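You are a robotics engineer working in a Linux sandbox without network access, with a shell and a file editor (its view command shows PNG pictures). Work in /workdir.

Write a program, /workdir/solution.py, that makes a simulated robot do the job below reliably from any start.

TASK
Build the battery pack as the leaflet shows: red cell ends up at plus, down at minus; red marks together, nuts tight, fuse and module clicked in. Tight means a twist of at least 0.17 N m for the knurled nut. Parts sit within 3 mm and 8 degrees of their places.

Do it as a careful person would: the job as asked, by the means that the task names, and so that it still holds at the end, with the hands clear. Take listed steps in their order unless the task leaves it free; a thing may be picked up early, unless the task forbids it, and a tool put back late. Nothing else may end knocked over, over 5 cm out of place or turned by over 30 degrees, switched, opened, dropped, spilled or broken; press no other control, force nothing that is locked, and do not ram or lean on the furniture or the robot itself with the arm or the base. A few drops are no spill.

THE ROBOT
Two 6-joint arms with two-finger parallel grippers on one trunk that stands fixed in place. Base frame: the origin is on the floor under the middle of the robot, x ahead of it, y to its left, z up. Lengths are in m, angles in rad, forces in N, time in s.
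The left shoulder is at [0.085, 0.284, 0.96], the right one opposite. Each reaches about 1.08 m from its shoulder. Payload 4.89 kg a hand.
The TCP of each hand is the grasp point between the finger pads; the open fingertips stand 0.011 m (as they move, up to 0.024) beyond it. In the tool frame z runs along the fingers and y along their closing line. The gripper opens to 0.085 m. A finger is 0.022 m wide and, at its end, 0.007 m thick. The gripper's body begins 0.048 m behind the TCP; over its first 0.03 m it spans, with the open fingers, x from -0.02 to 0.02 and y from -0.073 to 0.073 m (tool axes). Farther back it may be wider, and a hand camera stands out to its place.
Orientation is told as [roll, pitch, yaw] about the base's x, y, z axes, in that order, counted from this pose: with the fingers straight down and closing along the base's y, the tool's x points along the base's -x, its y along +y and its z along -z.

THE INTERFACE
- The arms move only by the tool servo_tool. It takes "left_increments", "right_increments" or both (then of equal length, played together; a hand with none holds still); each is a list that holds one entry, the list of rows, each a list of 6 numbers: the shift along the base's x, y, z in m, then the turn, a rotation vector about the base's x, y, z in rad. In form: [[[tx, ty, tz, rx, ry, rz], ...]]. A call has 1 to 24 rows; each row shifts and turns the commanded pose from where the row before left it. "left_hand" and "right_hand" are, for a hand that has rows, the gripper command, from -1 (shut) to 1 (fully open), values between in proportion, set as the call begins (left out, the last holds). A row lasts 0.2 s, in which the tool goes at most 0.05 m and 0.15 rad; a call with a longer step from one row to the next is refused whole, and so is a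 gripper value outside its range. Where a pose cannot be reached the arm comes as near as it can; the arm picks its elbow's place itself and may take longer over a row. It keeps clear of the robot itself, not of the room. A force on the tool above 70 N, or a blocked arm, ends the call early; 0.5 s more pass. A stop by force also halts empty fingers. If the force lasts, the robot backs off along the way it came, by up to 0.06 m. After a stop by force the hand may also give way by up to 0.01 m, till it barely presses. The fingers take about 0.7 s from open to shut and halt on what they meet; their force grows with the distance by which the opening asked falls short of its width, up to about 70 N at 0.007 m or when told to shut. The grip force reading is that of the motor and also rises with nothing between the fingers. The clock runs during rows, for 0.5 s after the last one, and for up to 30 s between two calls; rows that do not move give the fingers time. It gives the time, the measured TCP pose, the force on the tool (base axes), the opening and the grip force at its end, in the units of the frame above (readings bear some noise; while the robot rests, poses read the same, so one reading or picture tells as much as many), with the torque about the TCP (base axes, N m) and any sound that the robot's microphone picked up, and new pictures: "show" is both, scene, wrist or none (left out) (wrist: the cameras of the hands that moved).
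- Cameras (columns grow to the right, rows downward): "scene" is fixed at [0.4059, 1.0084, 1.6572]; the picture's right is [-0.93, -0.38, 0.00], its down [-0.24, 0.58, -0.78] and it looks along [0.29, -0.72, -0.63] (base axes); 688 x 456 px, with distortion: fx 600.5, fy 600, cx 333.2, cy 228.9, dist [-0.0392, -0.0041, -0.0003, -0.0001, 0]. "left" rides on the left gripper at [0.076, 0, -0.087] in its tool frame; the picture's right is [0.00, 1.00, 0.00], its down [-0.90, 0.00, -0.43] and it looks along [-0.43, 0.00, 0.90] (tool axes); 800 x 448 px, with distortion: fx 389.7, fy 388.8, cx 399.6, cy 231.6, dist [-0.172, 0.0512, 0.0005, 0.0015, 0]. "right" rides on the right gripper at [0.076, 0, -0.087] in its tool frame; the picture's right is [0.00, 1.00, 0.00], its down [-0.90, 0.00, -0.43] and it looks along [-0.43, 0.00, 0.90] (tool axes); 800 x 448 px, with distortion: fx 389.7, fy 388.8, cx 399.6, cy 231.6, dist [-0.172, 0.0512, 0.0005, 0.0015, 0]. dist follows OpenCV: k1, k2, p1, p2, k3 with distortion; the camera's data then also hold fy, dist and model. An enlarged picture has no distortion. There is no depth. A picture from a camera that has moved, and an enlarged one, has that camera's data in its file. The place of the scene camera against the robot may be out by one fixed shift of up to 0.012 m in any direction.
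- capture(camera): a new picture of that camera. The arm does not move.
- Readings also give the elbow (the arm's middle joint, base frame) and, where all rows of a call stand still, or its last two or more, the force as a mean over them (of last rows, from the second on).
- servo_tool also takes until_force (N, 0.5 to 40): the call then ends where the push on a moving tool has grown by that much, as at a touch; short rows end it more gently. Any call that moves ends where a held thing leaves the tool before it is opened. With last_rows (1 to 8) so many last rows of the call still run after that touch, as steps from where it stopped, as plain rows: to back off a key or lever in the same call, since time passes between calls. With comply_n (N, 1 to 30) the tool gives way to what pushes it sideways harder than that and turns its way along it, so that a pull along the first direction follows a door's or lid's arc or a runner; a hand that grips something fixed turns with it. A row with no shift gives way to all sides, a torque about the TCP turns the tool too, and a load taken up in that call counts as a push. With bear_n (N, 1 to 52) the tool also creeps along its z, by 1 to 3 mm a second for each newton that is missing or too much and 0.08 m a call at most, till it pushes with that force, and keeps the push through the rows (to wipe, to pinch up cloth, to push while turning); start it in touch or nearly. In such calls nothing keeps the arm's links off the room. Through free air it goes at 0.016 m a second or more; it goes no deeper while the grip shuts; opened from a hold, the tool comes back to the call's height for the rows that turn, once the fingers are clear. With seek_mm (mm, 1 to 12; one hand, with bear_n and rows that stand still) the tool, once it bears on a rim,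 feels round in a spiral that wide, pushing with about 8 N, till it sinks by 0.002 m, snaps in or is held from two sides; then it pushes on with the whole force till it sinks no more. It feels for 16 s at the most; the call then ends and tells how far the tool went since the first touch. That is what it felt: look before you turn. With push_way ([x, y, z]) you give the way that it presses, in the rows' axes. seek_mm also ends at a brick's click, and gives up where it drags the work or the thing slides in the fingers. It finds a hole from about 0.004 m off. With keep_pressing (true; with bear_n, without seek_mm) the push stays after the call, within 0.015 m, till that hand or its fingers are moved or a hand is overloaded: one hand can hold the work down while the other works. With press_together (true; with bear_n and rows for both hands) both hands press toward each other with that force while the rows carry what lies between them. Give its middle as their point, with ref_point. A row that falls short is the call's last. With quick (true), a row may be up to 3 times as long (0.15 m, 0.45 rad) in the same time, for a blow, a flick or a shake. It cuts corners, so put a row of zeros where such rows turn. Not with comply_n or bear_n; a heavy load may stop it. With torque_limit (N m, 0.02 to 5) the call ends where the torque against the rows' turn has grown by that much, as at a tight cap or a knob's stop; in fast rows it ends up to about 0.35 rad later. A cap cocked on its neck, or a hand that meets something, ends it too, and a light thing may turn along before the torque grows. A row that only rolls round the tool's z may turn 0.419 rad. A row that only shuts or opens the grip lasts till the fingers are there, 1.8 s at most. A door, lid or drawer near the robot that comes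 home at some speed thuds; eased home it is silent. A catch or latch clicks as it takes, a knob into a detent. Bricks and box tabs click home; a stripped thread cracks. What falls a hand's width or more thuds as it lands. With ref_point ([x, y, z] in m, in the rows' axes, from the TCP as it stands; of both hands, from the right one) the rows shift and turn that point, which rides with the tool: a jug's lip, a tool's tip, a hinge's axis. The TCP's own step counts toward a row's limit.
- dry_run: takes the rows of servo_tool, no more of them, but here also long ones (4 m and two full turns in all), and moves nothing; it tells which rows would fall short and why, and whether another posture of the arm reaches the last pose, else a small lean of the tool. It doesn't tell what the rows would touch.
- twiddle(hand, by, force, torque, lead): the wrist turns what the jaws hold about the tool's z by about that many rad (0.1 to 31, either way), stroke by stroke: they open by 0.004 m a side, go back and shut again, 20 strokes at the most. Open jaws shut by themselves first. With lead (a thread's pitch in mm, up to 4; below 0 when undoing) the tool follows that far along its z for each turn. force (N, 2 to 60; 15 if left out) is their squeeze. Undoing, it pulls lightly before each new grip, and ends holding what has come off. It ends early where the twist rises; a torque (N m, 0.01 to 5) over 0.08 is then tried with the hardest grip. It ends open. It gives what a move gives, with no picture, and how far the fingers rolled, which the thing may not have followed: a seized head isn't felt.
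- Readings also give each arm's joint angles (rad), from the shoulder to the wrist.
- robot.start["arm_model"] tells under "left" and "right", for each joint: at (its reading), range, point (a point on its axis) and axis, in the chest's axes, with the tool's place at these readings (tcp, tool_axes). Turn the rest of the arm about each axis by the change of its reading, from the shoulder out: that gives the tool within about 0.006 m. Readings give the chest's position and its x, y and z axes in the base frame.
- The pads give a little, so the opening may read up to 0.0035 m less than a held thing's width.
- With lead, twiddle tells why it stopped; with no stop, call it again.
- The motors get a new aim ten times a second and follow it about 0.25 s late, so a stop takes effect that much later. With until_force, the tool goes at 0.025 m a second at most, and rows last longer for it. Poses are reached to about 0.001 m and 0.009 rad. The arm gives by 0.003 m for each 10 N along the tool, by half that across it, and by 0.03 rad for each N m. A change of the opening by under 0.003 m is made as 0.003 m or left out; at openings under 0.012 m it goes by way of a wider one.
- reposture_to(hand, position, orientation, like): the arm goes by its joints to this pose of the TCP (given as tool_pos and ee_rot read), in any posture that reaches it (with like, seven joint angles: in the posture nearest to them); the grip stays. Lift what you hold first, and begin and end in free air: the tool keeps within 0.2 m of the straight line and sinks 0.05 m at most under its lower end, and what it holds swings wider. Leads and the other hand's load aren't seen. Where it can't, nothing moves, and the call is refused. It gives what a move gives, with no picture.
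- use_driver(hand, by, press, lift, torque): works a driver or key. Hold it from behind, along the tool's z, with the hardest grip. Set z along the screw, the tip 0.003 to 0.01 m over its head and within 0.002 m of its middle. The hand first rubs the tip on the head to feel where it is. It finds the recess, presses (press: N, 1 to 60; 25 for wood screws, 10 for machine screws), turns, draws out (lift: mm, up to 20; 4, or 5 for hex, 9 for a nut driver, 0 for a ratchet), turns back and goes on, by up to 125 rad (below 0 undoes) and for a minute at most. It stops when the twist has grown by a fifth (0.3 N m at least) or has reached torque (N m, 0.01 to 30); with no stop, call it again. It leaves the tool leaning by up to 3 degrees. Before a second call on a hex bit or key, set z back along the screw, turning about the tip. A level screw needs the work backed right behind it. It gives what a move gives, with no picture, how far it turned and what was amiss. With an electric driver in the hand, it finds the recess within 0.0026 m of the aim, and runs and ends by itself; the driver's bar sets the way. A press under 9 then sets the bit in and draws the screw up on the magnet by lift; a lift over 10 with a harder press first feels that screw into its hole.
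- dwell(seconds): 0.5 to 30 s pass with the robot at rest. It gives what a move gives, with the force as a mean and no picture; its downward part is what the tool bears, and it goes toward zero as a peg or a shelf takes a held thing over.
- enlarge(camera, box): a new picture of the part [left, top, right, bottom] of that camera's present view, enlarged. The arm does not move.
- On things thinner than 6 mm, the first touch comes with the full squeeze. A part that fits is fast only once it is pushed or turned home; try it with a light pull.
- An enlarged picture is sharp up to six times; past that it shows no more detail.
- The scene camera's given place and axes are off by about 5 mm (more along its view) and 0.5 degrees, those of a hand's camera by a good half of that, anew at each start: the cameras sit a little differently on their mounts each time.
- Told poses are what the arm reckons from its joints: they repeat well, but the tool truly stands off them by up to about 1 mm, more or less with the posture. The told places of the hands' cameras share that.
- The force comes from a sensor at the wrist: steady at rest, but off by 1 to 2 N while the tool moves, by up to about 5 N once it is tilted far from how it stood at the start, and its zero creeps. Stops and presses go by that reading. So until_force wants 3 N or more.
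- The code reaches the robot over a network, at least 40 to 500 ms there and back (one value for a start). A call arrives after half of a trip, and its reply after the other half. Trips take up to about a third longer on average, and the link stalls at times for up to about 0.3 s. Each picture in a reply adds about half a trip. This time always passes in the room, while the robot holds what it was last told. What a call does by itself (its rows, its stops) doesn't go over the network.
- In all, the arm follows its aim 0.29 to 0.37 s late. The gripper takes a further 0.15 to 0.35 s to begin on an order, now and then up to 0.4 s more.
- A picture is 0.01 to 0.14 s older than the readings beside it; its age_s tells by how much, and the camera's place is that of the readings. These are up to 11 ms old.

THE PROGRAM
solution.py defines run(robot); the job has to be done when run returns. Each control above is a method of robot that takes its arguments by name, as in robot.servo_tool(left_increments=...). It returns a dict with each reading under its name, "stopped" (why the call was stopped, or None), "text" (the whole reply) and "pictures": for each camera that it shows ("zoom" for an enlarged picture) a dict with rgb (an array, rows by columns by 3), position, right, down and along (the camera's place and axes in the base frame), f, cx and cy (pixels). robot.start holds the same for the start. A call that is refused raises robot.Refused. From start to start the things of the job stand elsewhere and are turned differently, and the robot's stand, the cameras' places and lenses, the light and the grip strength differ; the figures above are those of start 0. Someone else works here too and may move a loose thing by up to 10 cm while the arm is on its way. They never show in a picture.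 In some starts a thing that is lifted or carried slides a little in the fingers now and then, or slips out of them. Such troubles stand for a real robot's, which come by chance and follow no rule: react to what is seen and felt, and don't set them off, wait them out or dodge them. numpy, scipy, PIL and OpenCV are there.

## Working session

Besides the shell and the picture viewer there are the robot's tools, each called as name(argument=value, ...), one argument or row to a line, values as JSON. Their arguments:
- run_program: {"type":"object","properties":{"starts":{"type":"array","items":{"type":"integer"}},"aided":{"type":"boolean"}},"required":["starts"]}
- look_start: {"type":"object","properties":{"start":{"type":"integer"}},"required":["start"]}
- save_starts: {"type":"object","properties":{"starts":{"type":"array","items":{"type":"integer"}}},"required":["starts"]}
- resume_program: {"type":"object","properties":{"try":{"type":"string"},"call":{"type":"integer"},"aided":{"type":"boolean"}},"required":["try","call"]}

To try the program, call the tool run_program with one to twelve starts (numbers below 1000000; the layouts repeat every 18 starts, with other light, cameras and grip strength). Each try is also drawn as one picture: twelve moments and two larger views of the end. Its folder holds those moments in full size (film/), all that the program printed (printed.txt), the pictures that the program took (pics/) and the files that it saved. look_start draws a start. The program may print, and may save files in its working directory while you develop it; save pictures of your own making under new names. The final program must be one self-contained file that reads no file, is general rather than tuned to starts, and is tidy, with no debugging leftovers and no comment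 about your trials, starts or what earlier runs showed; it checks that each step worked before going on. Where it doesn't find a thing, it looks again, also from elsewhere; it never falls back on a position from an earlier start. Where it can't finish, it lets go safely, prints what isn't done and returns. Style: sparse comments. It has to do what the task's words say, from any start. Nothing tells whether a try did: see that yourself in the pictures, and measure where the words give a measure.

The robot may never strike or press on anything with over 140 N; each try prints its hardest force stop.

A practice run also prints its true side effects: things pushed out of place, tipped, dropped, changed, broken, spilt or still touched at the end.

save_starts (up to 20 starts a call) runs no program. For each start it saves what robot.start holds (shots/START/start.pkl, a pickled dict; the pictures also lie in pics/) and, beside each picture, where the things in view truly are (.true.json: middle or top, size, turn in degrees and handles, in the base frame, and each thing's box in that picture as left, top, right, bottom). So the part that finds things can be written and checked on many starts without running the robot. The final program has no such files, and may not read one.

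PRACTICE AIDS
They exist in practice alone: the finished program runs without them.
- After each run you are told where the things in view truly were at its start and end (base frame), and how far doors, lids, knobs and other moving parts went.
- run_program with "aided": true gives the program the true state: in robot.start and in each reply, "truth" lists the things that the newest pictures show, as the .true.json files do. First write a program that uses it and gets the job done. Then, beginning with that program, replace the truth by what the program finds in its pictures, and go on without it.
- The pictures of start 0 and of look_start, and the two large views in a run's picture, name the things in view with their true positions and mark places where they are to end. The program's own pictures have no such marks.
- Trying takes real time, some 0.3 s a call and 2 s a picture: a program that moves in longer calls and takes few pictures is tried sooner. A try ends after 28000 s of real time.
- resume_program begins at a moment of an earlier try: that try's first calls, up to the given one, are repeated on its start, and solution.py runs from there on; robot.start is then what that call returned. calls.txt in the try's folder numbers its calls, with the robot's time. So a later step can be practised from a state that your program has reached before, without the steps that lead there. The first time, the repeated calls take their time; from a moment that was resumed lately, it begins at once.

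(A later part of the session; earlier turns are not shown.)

```bash
cd /workdir && cat src/60_job.py
```

```text
# ---------------------------------------------------------------- handling

Seat = namedtuple('Seat', 'label part pose rims short')
SQUEEZE, STROKES, ATTEMPTS = 8, 9, 10
SEATED, NUT_GRIP, NUT_TORQUE, PLUG_FORCE = 2.2 * MM, 1.2 * MM, 0.25, 50
LANDMARKS = {HOLDER: [HOLDER], SPACER: [HOLDER, CELL, SPACER], PLATE: [PLATE]}


def seats(plus_columns):
    """The leaflet's steps. rims: the heights over its seat at which a part must find its way in. short: how early it may be let go."""
    def seat(label, part, x, y, z, rims, short, over=np.eye(4)):
        return Seat(label, part, shift(x * MM, y * MM, z * MM) @ over, np.array(rims) * MM, short * MM)

    cells = [seat(f'cell at x {x}, y {y}', CELL, x, y, 11, [24], 4, np.eye(4) if y in plus_columns else FLIPPED)
             for y in COLUMNS[::-1] for x in ROWS]
    return (cells + [seat(f'sleeve at y {y}', SLEEVE, 0, y, 13, [60], 40) for y in STUDS] + [seat('spacer', SPACER, 0, 0, 26, [34, 20], 15)]
            + [seat(f'guard at x {x}', GUARD, x, 0, 11, [24], 16) for x in SLOTS] + [seat('contact plate', PLATE, 0, 0, 46, [14], 0)]
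            + [seat(f'nut at y {y}', NUT, 0, y, 57, [9], 9) for y in STUDS]
            + [seat('fuse', FUSE, 0, 21, 66, [12], 7), seat('module', MODULE, 0, -19, 66, [12], 7)])


class Job(Bench):
    clicked = visited = False

    def endings(self, planner, seat):
        """The grabs that suit the seat. A nut is tipped a little where no upright hand reaches its stud."""
        goal = self.pack @ seat.pose
        if seat.part is not NUT:
            def blind(grab):
                return (goal @ grab.twin @ grab.hold.pose @ grab.arm.mount)[2, 2] > -0.45

            return {key: grab._replace(cost=grab.cost + BLIND_COST * blind(grab)) for key, grab in planner.grabs(goal, None, (3, 2), seat.short).items()}
        outward = min((goal[:3, 3] - arm.base for arm in self.arms), key=np.linalg.norm)
        for tilt in (0, 3, 4.5, 6):
            tip = turn(unit(np.cross(outward, Z)), tilt)
            grabs = {key: grab._replace(twin=tip @ grab.twin) for key, grab in planner.grabs(goal @ tip, HOLDS[NUT][:2], (3, 2), seat.short).items()
                     if grab.arm.solve(raised(goal @ tip @ grab.twin @ grab.hold.pose, HOVER))[1] < 2}
            if grabs:
                break
        return grabs

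    def choose(self, seat, things):
        """Of these loose parts the one that is easiest to bring to the seat, and the first leg of its way."""
        options = []
        for thing in things:
            thing.pose = squared_up(thing.part, thing.pose)
        for relaying, spare in ((False, False), (True, False), (True, True)):
            for thing in things:
                planner = Planner(seat.part, self.arms, self.pack, self.terrain(thing))
                short = max(seat.short * (distance(thing.pose, self.pack @ seat.pose) < 0.015), 1.2 * MM)
                start = planner.grabs(thing.pose, HOLDS[seat.part] + SPARE_HOLDS[seat.part] * spare, (7, 3.5, 2)[:2 + spare], short)
                end = self.endings(planner, seat) if start else {}
                leg = planner.relay(start, end, thing.pose[:3, 3]) if relaying and end else planner.link(start, end, None)
                if leg:
                    options.append((leg, thing, planner))
            if any(relaying or option[0].cost < BLIND_COST for option in options):
                return min(options, key=lambda option: option[0].cost)

    def lift_for(self, tool, cloud, least, without):
        return max(self.terrain(without).rise(apply(tool, cloud), WIDE) + HEADROOM, least)

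    def close_on(self, arm, thing, hold):
        arm.set_opening(hold.width - SQUEEZE)
        note('closed', arm.opening, arm.read('grasp_force'), arm.read('force'))
        if not hold.width - 4.5 < arm.opening < hold.width + 2:
            raise Trouble(f'the fingers missed the {thing.part.name}')
        arm.held, arm.hold, arm.grasp = thing, hold, inverse(arm.pose) @ thing.pose
        arm.grasp = shift(y=(inverse(hold.pose) - arm.grasp)[1, 3]) @ arm.grasp

    def pick(self, thing, grab):
        arm, hold = grab.arm, grab.hold
        thing.pose = thing.pose @ grab.twin
        lift = self.lift_for(thing.pose @ hold.pose, hand_cloud(OPEN, round(hold.width)), HOVER, thing)
        self.go(arm, raised(thing.pose @ hold.pose, lift))
        if not self.confirm(thing, arm.look()):
            raise Trouble(f'the {thing.part.name} is not where it was')
        tool = raised(thing.pose @ hold.pose, grab.short)
        arm.line(raised(tool, lift - grab.short), 0.01, grab.opening)
        if arm.feel(tool):
            note('touched', between(arm.pose, tool) / MM)
            if distance(arm.pose, tool) > 4 * MM:
                raise Trouble(f'the fingers met something on the way to the {thing.part.name}')
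            arm.line(raised(arm.pose, 1.5 * MM))
        self.close_on(arm, thing, hold)
        arm.line(raised(arm.pose, self.lift_for(arm.pose, arm.cloud(), 0.02, thing)), 0.02)

    def regard(self, arm, view, others=()):
        """Measures how the held part sits in the fingers, where it may have slid."""
        part, tool = arm.held.part, arm.pose
        pose, quality = in_fingers(part, tool, arm.grasp, view, others)
        note('  regard', quality, between(arm.grasp, inverse(tool) @ pose) / MM)
        if quality < 0.25:
            raise Trouble(f'the {part.name} is not in the fingers as it was')
        arm.grasp = inverse(tool) @ pose

    def hand_over(self, giver, taker, meeting):
        a, b, thing = giver.arm, taker.arm, giver.arm.held
        terrain = self.terrain()
        if distance(a.pose, b.pose) > 0.2 and b.side * (b.pose - meeting.pose)[1, 3] < 0.22:
            self.park(b)
        a.travel(a.route(meeting.pose @ inverse(a.grasp), terrain, b))
        thing.pose = a.pose @ a.grasp @ meeting.twin
        b.travel(b.route(thing.pose @ taker.hold.pose @ shift(z=-0.06), terrain, a))
        others = [(finger_pieces(a.opening * MM), a.pose)]
        thing.pose, quality = fit(thing.part.pieces, thing.pose, [b.look()], (3, 3, 3, 3, 3, 3), 5 * MM, others=others)
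        note('handover', round(quality, 2), between(a.pose @ a.grasp @ meeting.twin, thing.pose) / MM)
        if quality < 0.25:
            raise Trouble(f'the {thing.part.name} is not in the fingers as it was')
        tool = thing.pose @ taker.hold.pose
        b.line(tool @ shift(z=-0.06), 0.01, taker.hold.width + 2 * PASSING_GAP)
        if b.feel(tool) and distance(b.pose, tool) > 3 * MM:
            raise Trouble('the hands met')
        self.close_on(b, thing, taker.hold)
        a.held = None
        a.set_opening(giver.hold.width + 2 * PASSING_GAP)
        a.line(a.pose @ shift(z=-0.08))

    def locate_pack(self, view, pack, others=()):
        """Where the pack is as this picture has it; by the parts that cover the holder, once they are on."""
        stack = [(HOLDER, np.eye(4)), *self.built]
        top, place = [entry for entry in stack if entry[0] in LANDMARKS][-1]
        pieces = [piece.moved(inverse(place) @ pose) for part, pose in stack if part in LANDMARKS[top] for piece in part.pieces]
        others = [*others, *[(part.pieces, pack @ pose) for part, pose in stack if part not in LANDMARKS[top]]]
        pose, quality = track(pieces, pack @ place, [view], (1.2, 1.2, 0.7, 0.1, 0.1, 0.3), others=others)
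        note('pack', round(quality, 2), between(self.pack @ place, pose) / MM)
        count = quality * len(outline(pieces, pose, view, others)[0])
        return pose @ inverse(place) if quality > 0.55 and count > 50 or quality > 0.4 and count > 200 else pack

    def align(self, grab, seat):
        """Brings the held part just over its seat; a guard comes down wide of the spacer. Gives the tool's pose with the part home."""
        arm, thing, pack = grab.arm, grab.arm.held, self.pack
        wide = shift(*pack[:3, 0] * np.sign(seat.pose[0, 3]) * 2.5 * MM * (seat.part is GUARD))
        home = pack @ seat.pose @ grab.twin @ inverse(arm.grasp)
        lift = self.lift_for(home, np.vstack([arm.cloud(), hand_cloud(OPEN, round(grab.hold.width))]), HOVER, thing)
        self.go(arm, raised(home, lift))
        for height, aside in ((lift, wide), (seat.rims[0] + 4 * MM, np.eye(4))):
            if height < lift and arm.feel(raised(wide @ home, height)):
                raise Trouble(f'the {thing.part.name} met something on its way down')
            view = arm.look()
            self.regard(arm, view, self.fixed())
            if thing.part is NUT:
                square = inverse(grab.hold.pose)
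                if angle(arm.grasp[:3, 2], square[:3, 2]) > 6:
                    raise Trouble('the nut sits askew in the fingers')
                arm.grasp = shift(*(arm.grasp - square)[:3, 3]) @ square
            pack = self.locate_pack(view, pack, [(thing.part.pieces, arm.pose @ arm.grasp)])
            home = pack @ seat.pose @ grab.twin @ inverse(arm.grasp)
            arm.settle(raised(aside @ home, height))
        note('aligned', between(arm.pose, raised(home, height)) / MM)
        return home

    def sink(self, arm, home, seat, depth):
        """Lowers the held part till it is this far from home, feeling for the way in wherever it bears on a rim."""
        past_rims = seat.rims[-1] - 5 * MM
        for _ in range(3):
            arm.feel(raised(arm.aim, depth - between(home, arm.pose)[2] - 3.5 * MM * (not depth)), 10, step=0.004)
            note('sunk', depth / MM, between(home, arm.pose) / MM, arm.read('force'), arm.read('torque') * 10)
            height = before = between(home, arm.pose)[2]
            if height > depth + 2.5 * MM:
                height = between(home, arm.push(10, comply_n=2)[0])[2]
            if height > max(before - 2 * MM, depth + 2.5 * MM, past_rims):
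                height = between(home, arm.push(8, seek_mm=3)[0])[2]
                note('seek', between(home, arm.pose) / MM)
            if height < max(depth + 2.5 * MM, min(depth + 6 * MM, past_rims)):
                return
            if height > before - 2 * MM:
                break
        raise Trouble(f'the {arm.held.part.name} does not go in')

    def release(self, arm, opening):
        thing = arm.held
        thing.pose, arm.held = arm.pose @ arm.grasp, None
        arm.set_opening(opening)
        arm.line(raised(arm.pose, self.lift_for(arm.pose, hand_cloud(OPEN, round(opening)), 0.04, None)), 0.02)

    def sighting(self, seat, view):
        """The pose of the part on or over its seat, in the pack's frame; None if the picture does not show it there."""
        part, views = seat.part, [view]
        pack = self.locate_pack(view, self.pack, [(part.pieces, self.pack @ seat.pose)])
        others = [(HOLDER.pieces, pack)] + [(built.pieces, pack @ pose) for built, pose in self.built]
        offsets = np.arange(-1.2 * MM, seat.rims[0] + 3 * MM, 0.4 * MM)[:, None] * Z
        pose = scan(part.pieces, pack @ seat.pose, views, offsets, others)[1]
        guesses = [pose, pose @ FLIPPED] if part is CELL else [pose]
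        fits = [fit(part.pieces, guess, views, (0.5, 0.5, 3, 2, 2, 1), 1.5 * MM, others=others) for guess in guesses]
        worth, pose = max(((likeness(part, *entry, views, others), entry[0]) for entry in fits), key=lambda entry: entry[0])
        note('seated', round(worth, 2), between(pack @ seat.pose, pose) / MM)
        return inverse(pack) @ pose if worth > (0.35 if part.probes else 0.25) else None

    def inspect(self, seat):
        """Like sighting, from other sides."""
        looming = Thing(seat.part, raised(self.pack @ seat.pose, seat.rims[0]))
        self.loose.append(looming)
        views = self.close_ups(apply(self.pack, seat.pose[:3, 3]) + 0.02 * Z, 0.09, 4, looming)
        try:
            return next((pose for view in views if (pose := self.sighting(seat, view)) is not None), None)
        finally:
            self.loose.remove(looming)

    def press(self, seat, force):
        """Presses a part down with the shut fingertips. Gives how far above its seat it stays."""
        top = apply(self.pack, np.r_[seat.pose[:2, 3], apply(seat.pose, seat.part.cloud)[:, 2].max()])
        stands = []
        for arm, yaw, lean in itertools.product(self.arms, range(0, 360, 90), (0, 8, -8, 16, -16)):
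            tool = pointing(top, yaw, lean) @ shift(-8 * MM * np.sign(lean), 0, -fingertip(0))
            stands.append((arm.solve(raised(tool, HOVER))[1] + abs(lean) / 8 + 5 * distance(arm.pose, tool)
                           + np.linalg.norm(between(arm.pose, tool)[3:]) / 10, arm, tool))
        _, arm, tool = min(stands, key=lambda stand: stand[0])
        self.go(arm, raised(tool, HOVER))
        arm.set_opening(0)
        arm.feel(raised(tool, -3 * MM), 5)
        note('press touch', between(tool, arm.pose) / MM, arm.read('force'))
        loaded, _ = arm.push(force, 2 + force // 5, comply_n=2)
        note('pressed', between(tool, loaded) / MM)
        arm.line(raised(tool, HOVER), 0.02)
        return between(tool, loaded)[2]

    def start_thread(self, arm):
        """Presses the held nut onto its stud and gives it a first turn about its own axis."""
        arm.feel(raised(arm.aim, -6 * MM), 4, step=0.003)
        arm.line(raised(arm.pose, -1.5 * MM))
        arm.held = None
        arm.roll(1, None, 8, shift(*arm.grasp[:2, 3]), torque_limit=0.1)
        note('first stroke', arm.grasp[:3, 3] / MM, arm.read('force'), arm.read('torque') * 1000, arm.opening)

    def draw_tight(self, arm, width, idle):
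        """Turns the gripped nut on in small steps. True once the wrist feels the full twist."""
        for _ in range(30):
            twist = arm.read('torque')[2] - idle
            note('  twist', twist * 1000, arm.roll_left(arm.pose, 1), arm.opening, arm.read('grasp_force'), arm.read('force'))
            if twist > NUT_TORQUE or arm.roll_left(arm.aim, 1) < 3:
                return twist > NUT_TORQUE
            arm.play([arm.aim, arm.aim @ turn(Z, 6 if twist < NUT_TORQUE / 2 else 3)], width - SQUEEZE)
        return False

    def screw_down(self, arm, grip, hold, quick_strokes):
        """Turns the nut till it is tight. One that never bites and comes off at a light pull lies on its wrong face."""
        width = hold.width
        for stroke in range(STROKES):
            arm.roll(-1, width + 5)
            arm.follow([raised(grip, 1.5 * MM), grip])
            idle = arm.read('torque')[2]
            squeeze, step = (3, 23) if stroke < quick_strokes else (4, 8)
            met = arm.roll(1, width - squeeze, step, torque_limit=0.1)
            note('stroke', between(grip, arm.pose)[:3] / MM, arm.read('force'), arm.read('torque') * 1000, idle * 1000, arm.opening, arm.read('grasp_force'), arm.roll_left(arm.pose, 1), met)
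            if arm.opening < width - 2:
                self.visited = False
                raise Trouble('the nut is not on its stud')
            if met and self.draw_tight(arm, width, idle):
                arm.set_opening(width + 5)
                note('released', (arm.read('torque')[2] - idle) * 1000)
                return arm.line(raised(arm.pose, HOVER), 0.02)
        hold = mirrored(hold)
        nut = Thing(NUT, raised(arm.pose @ inverse(hold.pose), -NUT_GRIP))
        self.close_on(arm, nut, hold)
        if arm.feel(raised(arm.pose, 0.025), 5, step=0.002):
            arm.held = None
            raise Trouble('the nut does not come tight')
        self.loose.append(nut)
        raise Trouble('the nut does not bite and is to be turned over')

    def wound_back(self, grab, seat):
        """The same grab on a nut, with the wrist rolled back for a full stroke."""
        wound = turn(Z, -grab.arm.roll_left(self.pack @ seat.pose @ grab.twin @ grab.hold.pose, -1))
        return grab._replace(twin=grab.twin @ grab.hold.pose @ wound @ inverse(grab.hold.pose))

    def retighten(self, seat):
        grabs = self.endings(Planner(NUT, self.arms, self.pack, Terrain(self.pack, self.fixed())), seat)
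        if not grabs:
            raise Trouble('the nut is out of reach')
        grab = self.wound_back(min(grabs.values(), key=lambda grab: grab.cost), seat)
        arm, place = grab.arm, raised(seat.pose, NUT_GRIP) @ grab.twin @ grab.hold.pose
        self.go(arm, raised(self.pack @ place, HOVER - NUT_GRIP))
        grip = self.locate_pack(arm.look(), self.pack) @ place
        if arm.feel(grip, opening=grab.hold.width + 5):
            raise Trouble('the fingers met something on the way to the nut')
        self.screw_down(arm, grip, grab.hold, 0)

    def install(self, grab, seat):
        arm, thing, width = grab.arm, grab.arm.held, grab.hold.width
        if seat.part is NUT:
            grab = self.wound_back(grab, seat)
        self.visited = True
        home = self.align(grab, seat)
        if seat.part is NUT:
            self.sink(arm, home, seat, 5.3 * MM)
            grip = raised(home @ arm.grasp @ grab.hold.pose, NUT_GRIP)
            self.start_thread(arm)
            self.screw_down(arm, grip, grab.hold, 5)
        elif seat.part in PLUGS:
            self.sink(arm, home, seat, 7.5 * MM)
            loaded, heard = arm.push(PLUG_FORCE, 12, comply_n=3)
            note('plugged', between(home, loaded) / MM, heard)
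            if between(home, loaded)[2] > 5 * MM and not heard:
                raise Trouble(f'the {seat.part.name} does not go in')
            self.clicked = bool(heard)
            self.release(arm, width + 4)
        else:
            self.sink(arm, home, seat, grab.short)
            self.release(arm, grab.opening)
        self.loose.remove(thing)
        return arm

    def set_down(self, grab, goal):
        arm, thing = grab.arm, grab.arm.held
        tool = goal @ grab.twin @ inverse(arm.grasp)
        lift = self.lift_for(tool, np.vstack([arm.cloud(), hand_cloud(OPEN, round(grab.hold.width))]), HOVER, thing)
        self.go(arm, raised(tool, lift))
        self.regard(arm, arm.look())
        tool = goal @ grab.twin @ inverse(arm.grasp)
        arm.line(raised(tool, lift))
        arm.feel(raised(tool, -3 * MM))
        note('set down', between(tool, arm.pose) / MM)
        if between(tool, arm.pose)[2] > 5 * MM:
            raise Trouble(f'the {thing.part.name} met something on its way down')
        self.release(arm, grab.opening)
        if not self.confirm(thing, arm.look()):
            raise Trouble(f'the {thing.part.name} did not stay where it was put')

    def push_clear(self, things):
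        """Pushes one of these parts to where the fingers have room for it."""
        shoves = [(shove, thing) for thing in things if (shove := Planner(thing.part, self.arms, self.pack, self.terrain(thing)).shove(thing.pose))]
        if not shoves:
            raise Trouble(f'the {things[0].part.name} lies where no hand can take it')
        (_, arm, start, end), thing = min(shoves, key=lambda entry: entry[0].cost)
        note('shove', show(thing.pose), arm.name, show(start), show(end))
        self.go(arm, raised(start, self.lift_for(start, hand_cloud(OPEN, 0), HOVER, None)))
        if not self.confirm(thing, arm.look()):
            raise Trouble(f'the {thing.part.name} is not where it was')
        arm.set_opening(0)
        if arm.feel(start):
            raise Trouble(f'the fingers met something on the way to the {thing.part.name}')
        arm.feel(end, 6)
        note('shoved', between(end, arm.pose) / MM, arm.read('force'))
        arm.line(shift(*3 * MM * unit(between(end, start)[:3])) @ arm.pose)
        arm.line(raised(arm.pose, self.lift_for(arm.pose, hand_cloud(OPEN, 0), HOVER, None)), 0.02)

    def bring(self, seat, things):
        """Takes one of these parts to the seat, setting it down on the way if need be. Gives the arm that did so."""
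        for _ in range(8):
            if not things:
                raise Trouble(f'no {seat.part.name} was found')
            choice = self.choose(seat, things)
            if choice is None:
                self.push_clear(things)
                self.survey(lost=seat.part)
                things = self.lying(seat.part)
                continue
            leg, thing, planner = choice
            note('plan', seat.label, show(thing.pose), round(leg.cost, 2), [(g.arm.name, g.hold.lean, g.opening, round(g.short / MM, 1)) for g in leg.grabs],
                 leg.goal is not None and show(leg.goal))
            try:
                self.pick(thing, leg.grabs[0])
                for giver, taker in zip(leg.grabs, leg.grabs[1:]):
                    if giver.arm is not taker.arm:
                        self.hand_over(giver, taker, planner.meeting(giver, taker))
                if leg.goal is None:
                    return self.install(leg.grabs[-1], seat)
                self.set_down(leg.grabs[-1], leg.goal)
            except Trouble:
                for arm in self.arms:
                    arm.mishaps.update({grab.hold for grab in leg.grabs if grab.arm is arm})
                raise
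            things = [thing]
        raise Trouble(f'the {seat.part.name} cannot be turned the right way')

    def back_off(self, arm):
        if distance(arm.pose, self.other(arm).pose) < 0.07 and arm.held is None:
            arm.line(arm.pose @ shift(z=-0.08))
        elif (lift := self.lift_for(arm.pose, arm.cloud(), 0, None)) > 0:
            arm.line(raised(arm.pose, max(lift, 0.02)), 0.01)

    def put_aside(self, arm):
        """Sets what the hand holds on an open stretch of the mat."""
        terrain, other = self.terrain(), self.other(arm)
        self.park(other)
        for _, tool in sorted(Planner(arm.held.part, [arm], self.pack, terrain).unloadings(arm), key=lambda way: way[0])[:20]:
            over = raised(tool, self.lift_for(tool, arm.cloud(), 0.03, None))
            poses = arm.route(over, terrain, other) if np.isfinite(arm.solve(over)[1]) else None
            if poses is not None:
                arm.travel(poses)
                arm.feel(raised(tool, -0.015))
                return self.release(arm, arm.hold.width + 14)
        raise Trouble(f'there is no room for the {arm.held.part.name}')

    def let_go(self):
        """Empties both hands safely, wherever they were stopped."""
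        for arm in self.arms:
            if arm.held and (arm.opening < max(arm.hold.width - 4.5, 1) or arm.held is self.other(arm).held):
                arm.held = None
        for arm in sorted(self.arms, key=lambda arm: arm.held is not None):
            if arm.held is None and arm.opening < OPEN - 3:
                arm.set_opening(arm.opening + 6)
            self.back_off(arm)
            if arm.held:
                self.put_aside(arm)

    def is_home(self, seat, pose):
        """Whether the part seen at this pose sits as it should, after a press if it stands high or cannot be judged by eye."""
        if pose[2, 2] * seat.pose[2, 2] < 0:
            return False
        height = pose[2, 3] - seat.pose[2, 3]
        unsure = seat.part is GUARD or seat.part in PLUGS and not self.clicked
        if seat.part not in PLAIN and (unsure or height > SEATED):
            height = self.press(seat, PLUG_FORCE if seat.part in PLUGS else 12)
        return height < SEATED

    def attempt(self, seat, again):
        strays = []
        if again:
            self.let_go()
            self.surveyed = self.clicked = False
            pose = self.inspect(seat) if self.visited else None
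            if pose is not None and seat.part is NUT:
                self.retighten(seat)
                pose = self.inspect(seat)
            if pose is not None and self.is_home(seat, pose):
                return
            strays = [] if pose is None else [Thing(seat.part, self.pack @ pose)]
        if not self.surveyed:
            self.survey(strays, seat.part if again else None)
        arm = self.bring(seat, strays or self.lying(seat.part))
        pose = self.sighting(seat, arm.look())
        if pose is None:
            pose = self.inspect(seat)
        if pose is None or not self.is_home(seat, pose):
            raise Trouble(f'the {seat.part.name} does not sit in its place')

    def achieve(self, seat):
        self.visited = False
        for arm in self.arms:
            arm.mishaps.clear()
        persist(f'putting in the {seat.label}', ATTEMPTS, lambda again: self.attempt(seat, again))
        self.built.append((seat.part, seat.pose))

    def prepare(self):
        for arm in self.arms:
            if arm.opening < OPEN - 3:
                arm.set_opening(OPEN)
        self.find_holder()
        for arm in self.arms:
            self.calibrate(arm)

    def withdraw(self):
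        self.let_go()
        for arm in self.arms:
            self.park(arm)


def persist(label, attempts, step):
    for count in range(attempts):
        try:
            return step(count > 0)
        except Trouble as trouble:
            print(f'While {label}: {trouble}.')
    raise Trouble(f'Gave up {label}.')


def run(robot):
    job = Job(robot)
    try:
        try:
            persist('finding the holder', 3, lambda again: job.prepare())
            for seat in seats(job.plus_columns):
                job.achieve(seat)
        finally:
            persist('clearing the hands', 3, lambda again: job.withdraw())
    except Trouble as trouble:
        print(trouble)
    undone = [seat.label for seat in seats(job.plus_columns)[len(job.built):]]
    print('Not done: ' + '; '.join(undone) + '.' if undone else 'The battery pack is built.')
```

```bash
cd /workdir && cat src/30_vision.py src/38_reach.py
```

```text
# ---------------------------------------------------------------- pictures and model fitting

CONTRAST = {name: np.array(weights, np.float32) for name, weights in {
    'light': (.33, .33, .33), 'dark': (-.33, -.33, -.33), 'red': (.8, -.6, -.2), 'green': (-.7, 1, -.3),
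    'blue': (-.9, 0, .9), 'yellow': (.4, .4, -.8), 'orange': (.8, -.2, -.6), 'purple': (.3, -.9, .6)}.items()}


class View:
    def __init__(self, picture, correction=np.eye(4), blockers=()):
        self.rgb = np.ascontiguousarray(picture['rgb'])
        self.told = frame(picture['position'], picture['right'], picture['along'])
        self.pose = self.told @ correction
        self.focal = np.array([picture['f'], picture.get('fy', picture['f'])])
        self.middle = np.array([picture['cx'], picture['cy']])
        self.dist = np.array(picture.get('dist', np.zeros(5)), float)
        self.size = np.array(self.rgb.shape[1::-1])
        self.blockers = list(blockers)
        self.smooth = cv2.GaussianBlur(self.rgb.astype(np.float32), (0, 0), 0.8)
        self.maps = {}

    @property
    def eye(self):
        return self.pose[:3, 3]

    def project(self, points, pose=None):
        local = apply(inverse(self.pose if pose is None else pose), points)
        depth = np.maximum(local[..., 2], 1e-3)
        x, y = local[..., 0] / depth, local[..., 1] / depth
        k1, k2, p1, p2, k3 = self.dist
        r2 = np.minimum(x * x + y * y, 4.0)
        gain = 1 + r2 * (k1 + r2 * (k2 + r2 * k3))
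        return self.middle + self.focal * np.stack([x * gain + 2 * p1 * x * y + p2 * (r2 + 2 * x * x),
                                                    y * gain + 2 * p2 * x * y + p1 * (r2 + 2 * y * y)], -1)

    def ray(self, pixel):
        wanted = (np.asarray(pixel, float) - self.middle) / self.focal
        xy = wanted
        for _ in range(12):
            r2 = xy @ xy
            xy = wanted / (1 + r2 * (self.dist[0] + r2 * self.dist[1]))
        return unit(self.pose[:3, :3] @ np.r_[xy, 1])

    def on_level(self, pixel, z):
        ray = self.ray(pixel)
        return self.eye + ray * (z - self.eye[2]) / min(ray[2], -1e-3)

    def inside(self, pixels, border=2):
        return ((pixels >= border) & (pixels <= self.size - 1 - border)).all(-1)

    def pixel_size(self, point):
        return max((point - self.eye) @ self.pose[:3, 2], 1e-3) / self.focal[0]

    def shows(self, points, others=()):
        seen = self.inside(self.project(points))
        for pieces, pose in [*self.blockers, *others]:
            back = inverse(pose)
            seen &= ~hidden(pieces, apply(back, self.eye), apply(back, points))
        return seen


def sample(image, pixels):
    flat = pixels.reshape(-1, 2).astype(np.float32)
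    count = len(flat)
    flat = np.resize(flat, (-(-count // 512), 512, 2))
    values = cv2.remap(image, flat, None, cv2.INTER_LINEAR, borderMode=cv2.BORDER_REPLICATE)
    return values.reshape(-1, *image.shape[2:])[:count].reshape(*pixels.shape[:-1], *image.shape[2:])


def hidden(pieces, eye, points):
    out = np.zeros(len(points), bool)
    rays = points - eye
    rays /= np.linalg.norm(rays, axis=1, keepdims=True)
    for piece in pieces:
        if piece.planes is not None:
            to = piece.centre - eye
            near = ~out & (to @ to - (rays @ to) ** 2 < piece.radius ** 2)
            if near.any():
                out[near] = piece.hides(eye, points[near])
    return out


def outline(pieces, pose, view, others=()):
    """Visible contour points of a model in its own frame, with image normals and the piece of each."""
    eye = apply(inverse(pose), view.eye)
    scale = view.pixel_size(pose[:3, 3])
    found = []
    for index, piece in enumerate(pieces):
        if piece.colour is None or piece.facing is not None and unit(eye - piece.centre) @ piece.facing < 0.2:
            continue
        pixels = view.project(apply(pose, piece.points))
        ring = cv2.convexHull(pixels.astype(np.float32), returnPoints=False)[:, 0]
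        after = np.roll(ring, -1)
        edges = pixels[after] - pixels[ring]
        lengths = np.linalg.norm(edges, axis=1) + 1e-9
        ends = np.cumsum(lengths)
        count = int(np.clip(ends[-1] * scale / (2 * MM), 12, 70))
        at = (np.arange(count) + 0.5) * ends[-1] / count
        k = np.searchsorted(ends, at)
        share = (1 - (ends[k] - at) / lengths[k])[:, None]
        points = piece.points[ring[k]] * (1 - share) + piece.points[after[k]] * share
        normals = np.c_[edges[k, 1], -edges[k, 0]] / lengths[k, None]
        normals *= np.sign(((pixels[ring[k]] - pixels.mean(0)) * normals).sum(1, keepdims=True))
        found.append(np.c_[points, normals, np.full(count, index)])
    if not found:
        return np.zeros((0, 3)), np.zeros((0, 2)), np.zeros(0, int)
    found = np.vstack(found)
    found = found[view.shows(apply(pose, found[:, :3]), [(pieces, pose), *others])]
    return found[:, :3], found[:, 3:5], found[:, 5].astype(int)


def match(pieces, pose, view, reach, others=()):
    """Looks across the model's contours for the picture's edges, up to reach (m) away."""
    points, normals, index = outline(pieces, pose, view, others)
    if not len(points):
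        return points, normals, np.zeros((0, 2)), np.zeros(0), index
    pixels = view.project(apply(pose, points))
    span = max(reach / view.pixel_size(pose[:3, 3]), 2.0)
    step = max(0.5, span / 14)
    steps = np.arange(-int(span / step) - 2, int(span / step) + 3) * step
    along = normals[:, ::-1] * [1, -1]
    lines = pixels[:, None] + normals[:, None] * steps[:, None]
    profile = sum(sample(view.smooth, lines + side * along[:, None]) for side in (-1.5, 0, 1.5)) / 3
    fall = (profile[:, :-2] - profile[:, 2:]) / (2 * step) ** 0.5
    strength = np.linalg.norm(fall, axis=2) / 1.7
    for i in np.unique(index):
        if pieces[i].colour in CONTRAST:
            mine = index == i
            strength[mine] = np.sqrt(np.maximum(fall[mine] @ CONTRAST[pieces[i].colour], 0) * strength[mine])
    inner = strength[:, 1:-1]
    peak = (inner >= strength[:, :-2]) & (inner >= strength[:, 2:])
    best = (peak * np.sqrt(inner) * np.exp(-0.7 * (steps[2:-2] / span) ** 2)).argmax(1) + 1
    rows = np.arange(len(best))
    before, top, after = (strength[rows, best + k] for k in (-1, 0, 1))
    offset = steps[best + 1] + step * np.clip((before - after) / np.minimum(2 * (before - 2 * top + after), -1e-6), -.5, .5)
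    weight = np.clip((top - 1.5) / 4, 0, 1) * peak[rows, best - 1]
    return points, normals, pixels + normals * offset[:, None], weight, index


def misses(pose, view, found, camera=None):
    points, normals, edges = found[:3]
    return ((view.project(apply(pose, points), camera) - edges) * normals).sum(1) * view.pixel_size(pose[:3, 3])


def improved(errors, weight, state, softs, noise):
    """One robust Gauss-Newton step. The state is in units of its own doubt."""
    error, ones = errors(state), np.eye(len(state))
    slope = np.stack([(errors(state + 1e-3 * e) - error) / 1e-3 for e in ones], 1)
    change = 0 * state
    for soft in softs:
        w = weight / (1 + ((error + slope @ change) / soft) ** 2) ** 2 / (noise + soft) ** 2
        change = -np.linalg.solve(slope.T * w @ slope + ones, slope.T * w @ error + state)
    return state + change


def fit(pieces, guess, views, spread, reach=4 * MM, axes=np.eye(3), others=()):
    """Refines a pose on the pictures' edges. spread: its doubt along and about the axes (mm, degrees).

    Gives the pose and the share of the contour that the pictures bear out."""
    basis = np.kron(np.eye(2), axes) * np.r_[np.array(spread[:3]) * MM, np.radians(spread[3:])]
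    state = np.zeros(6)
    fine = max((0.3 if len(views) == 1 else 0.5) * MM, 0.8 * np.mean([view.pixel_size(guess[:3, 3]) for view in views]))
    for width in np.geomspace(max(reach, 2 * fine), 2 * fine, 5):
        pose = nudge(guess, basis @ state)
        found = [match(pieces, pose, view, width, others) for view in views]
        weight = np.concatenate([f[3] for f in found])
        if weight.sum() < 6:
            return guess, 0.0

        def errors(s):
            moved = nudge(guess, basis @ s)
            return np.concatenate([misses(moved, view, f) for view, f in zip(views, found)])

        state = improved(errors, weight, state, np.geomspace(0.6 * width, max(0.15 * width, fine / 2), 6), 4 * fine)
    return nudge(guess, basis @ state), float(np.mean(weight * (np.abs(errors(state)) < fine * 1.3)))


# ---------------------------------------------------------------- reach and clearance

UPPER_ARM, FOREARM, WRIST_SIDE, WRIST_DROP, HAND_LENGTH = 0.425, 0.392, 0.134, 0.1, 0.242
JOINT_RANGE = np.array([[-2.967, -1.658, 0.035, -1.152, -2.967, -3.054], [2.967, 1.955, 2.862, 4.765, 2.967, 3.054]])
LINK_RADIUS, ROLL_END = 0.058, 2.8
BALL = np.array([unit(np.array(way, float)) for way in itertools.product((-1, 0, 1), repeat=3) if any(way)])


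def pointing(position, yaw=0, lean=0):
    return shift(*position) @ turn(Z, yaw) @ turn(Y, 180 - lean)


def dot(a, b):
    return (a * b).sum(-1)


class Linkage:
    """The kinematics of one arm, elbow up. Takes stacks of poses and of joint angles."""

    def __init__(self, name):
        self.name = name
        self.side = 1 if name == 'left' else -1
        self.bias = np.zeros(3)

    @property
    def base(self):
        return np.array([0.06, 0.42 * self.side, 0.96]) + self.bias

    @staticmethod
    def plane(swing):
        cos, sin = np.cos(swing), np.sin(swing)
        return np.stack([cos, sin, 0 * cos], -1), np.stack([-sin, cos, 0 * cos], -1)

    def solve(self, poses):
        """The joint angles, and a cost that grows toward the arm's limits and is infinite beyond them."""
        way = poses[..., :3, 2]
        wrist = poses[..., :3, 3] - HAND_LENGTH * way - self.base
        swing = np.arctan2(wrist[..., 1], wrist[..., 0])
        swing = swing + self.side * np.arcsin(WRIST_SIDE / np.maximum(np.hypot(wrist[..., 0], wrist[..., 1]), WRIST_SIDE))
        ahead, aside = self.plane(swing)
        bend = np.arcsin(np.clip(self.side * dot(way, aside), -1, 1))
        pitch = np.arctan2(-dot(way, ahead), -way[..., 2])
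        link = np.cos(pitch)[..., None] * ahead - np.sin(pitch)[..., None] * Z
        end = wrist - WRIST_DROP * link
        span = np.linalg.norm(np.stack([dot(end, ahead), end[..., 2]]), axis=0)
        elbow = np.arccos(np.clip((span ** 2 - UPPER_ARM ** 2 - FOREARM ** 2) / (2 * UPPER_ARM * FOREARM), -1, 1))
        shoulder = np.arctan2(dot(end, ahead), end[..., 2]) - np.arctan2(FOREARM * np.sin(elbow), UPPER_ARM + FOREARM * np.cos(elbow))
        roll = np.arctan2(self.side * dot(np.cross(link, poses[..., :3, 0]), way), -dot(link, poses[..., :3, 0]))
        joints = np.stack([-self.side * swing, shoulder, elbow, shoulder + elbow - pitch, bend + np.pi / 2, roll], -1)
        slack = UPPER_ARM + FOREARM - span
        room = np.minimum(joints - JOINT_RANGE[0], JOINT_RANGE[1] - joints)[..., [0, 1, 3, 4, 5]].min(-1)
        good = (slack > 0.003) & (room > 0.06) & (np.abs(bend) < 1.3)
        return joints, np.where(good, 0.008 / np.maximum(slack, 1e-3) + 0.04 / np.maximum(room, 1e-3) + 0.02 * roll ** 2, np.inf)

    def chain(self, joints):
        """The tool's pose, and the middles of balls that cover the forearm and the wrist."""
        swing, shoulder, elbow, wrist, bend, roll = np.moveaxis(joints[..., None], -2, 0)
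        ahead, aside = self.plane(-self.side * swing[..., 0])
        pitch = shoulder + elbow - wrist
        start = self.base + UPPER_ARM * (np.sin(shoulder) * ahead + np.cos(shoulder) * Z)
        end = start + FOREARM * (np.sin(shoulder + elbow) * ahead + np.cos(shoulder + elbow) * Z)
        link = np.cos(pitch) * ahead - np.sin(pitch) * Z
        way = -np.sin(bend) * (np.sin(pitch) * ahead + np.cos(pitch) * Z) - self.side * np.cos(bend) * aside
        corner = end - self.side * WRIST_SIDE * aside
        hub = corner + WRIST_DROP * link
        x = -np.cos(roll) * link + self.side * np.sin(roll) * np.cross(way, link)
        poses = np.tile(np.eye(4), (*joints.shape[:-1], 1, 1))
        poses[..., :3, :] = np.stack([x, np.cross(way, x), way, hub + HAND_LENGTH * way], -1)
        balls = [end + share * (start - end) for share in (0, 0.25, 0.5)] + [(end + corner) / 2, corner, hub, hub + 0.05 * way]
        return poses, np.stack(balls, -2)

    def within_reach(self, pose):
        for _ in range(60):
            if self.solve(pose)[1] < 1:
                break
            pose = shift(*0.006 * unit((self.base - pose[:3, 3]) * [1, 1, 0])) @ pose
        return pose


def skin(balls):
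    return (balls[..., None, :] + LINK_RADIUS * BALL).reshape(-1, 3)


ROOM = [box((BENCH[0][0], 400), (-800, 800), (-60, TABLE)), box(*BOARD, (TABLE, MAT)), box((BENCH[0][1], 400), (-800, 800), (TABLE, 300)),
        box((BENCH[0][0], 400), (640, 800), (TABLE, 300)), box((BENCH[0][0], 400), (-800, -700), (TABLE, 300))]
UNSEEN = [box(*BENCH, (TABLE, 60))]
TIGHT, ROOMY, WIDE = 1, 3, 14


class Terrain:
    """The heights of everything on the bench, on a millimetre grid, widened by a margin."""

    def __init__(self, pack, things):
        self.corner = pack[:2, 3] - (0.35, 0.75)
        heights = np.full((700, 1500), pack[2, 3] - 0.1, np.float32)
        solids = [apply(pose, piece.points) for pieces, pose in [(ROOM, pack), *things] for piece in pieces if piece.planes is not None]
        for points in sorted(solids, key=lambda points: points[:, 2].max()):
            spots = np.rint((points[:, :2] - self.corner)[:, ::-1] / MM * 16).astype(np.int32)
            cv2.fillConvexPoly(heights, cv2.convexHull(spots), float(points[:, 2].max()), shift=4)
        self.maps = {margin: cv2.dilate(heights, cv2.getStructuringElement(cv2.MORPH_ELLIPSE, (2 * margin + 1,) * 2))
                     for margin in (TIGHT, ROOMY, WIDE)}

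    def height(self, points, margin):
        spots = np.clip(((points[..., :2] - self.corner) / MM + 0.5).astype(int), 0, (699, 1499))
        return self.maps[margin][spots[..., 0], spots[..., 1]]

    def rise(self, points, margin):
        """How far the points must go up to be clear; below zero, how far they may come down."""
        return float((self.height(points, margin) - points[:, 2]).max())
```

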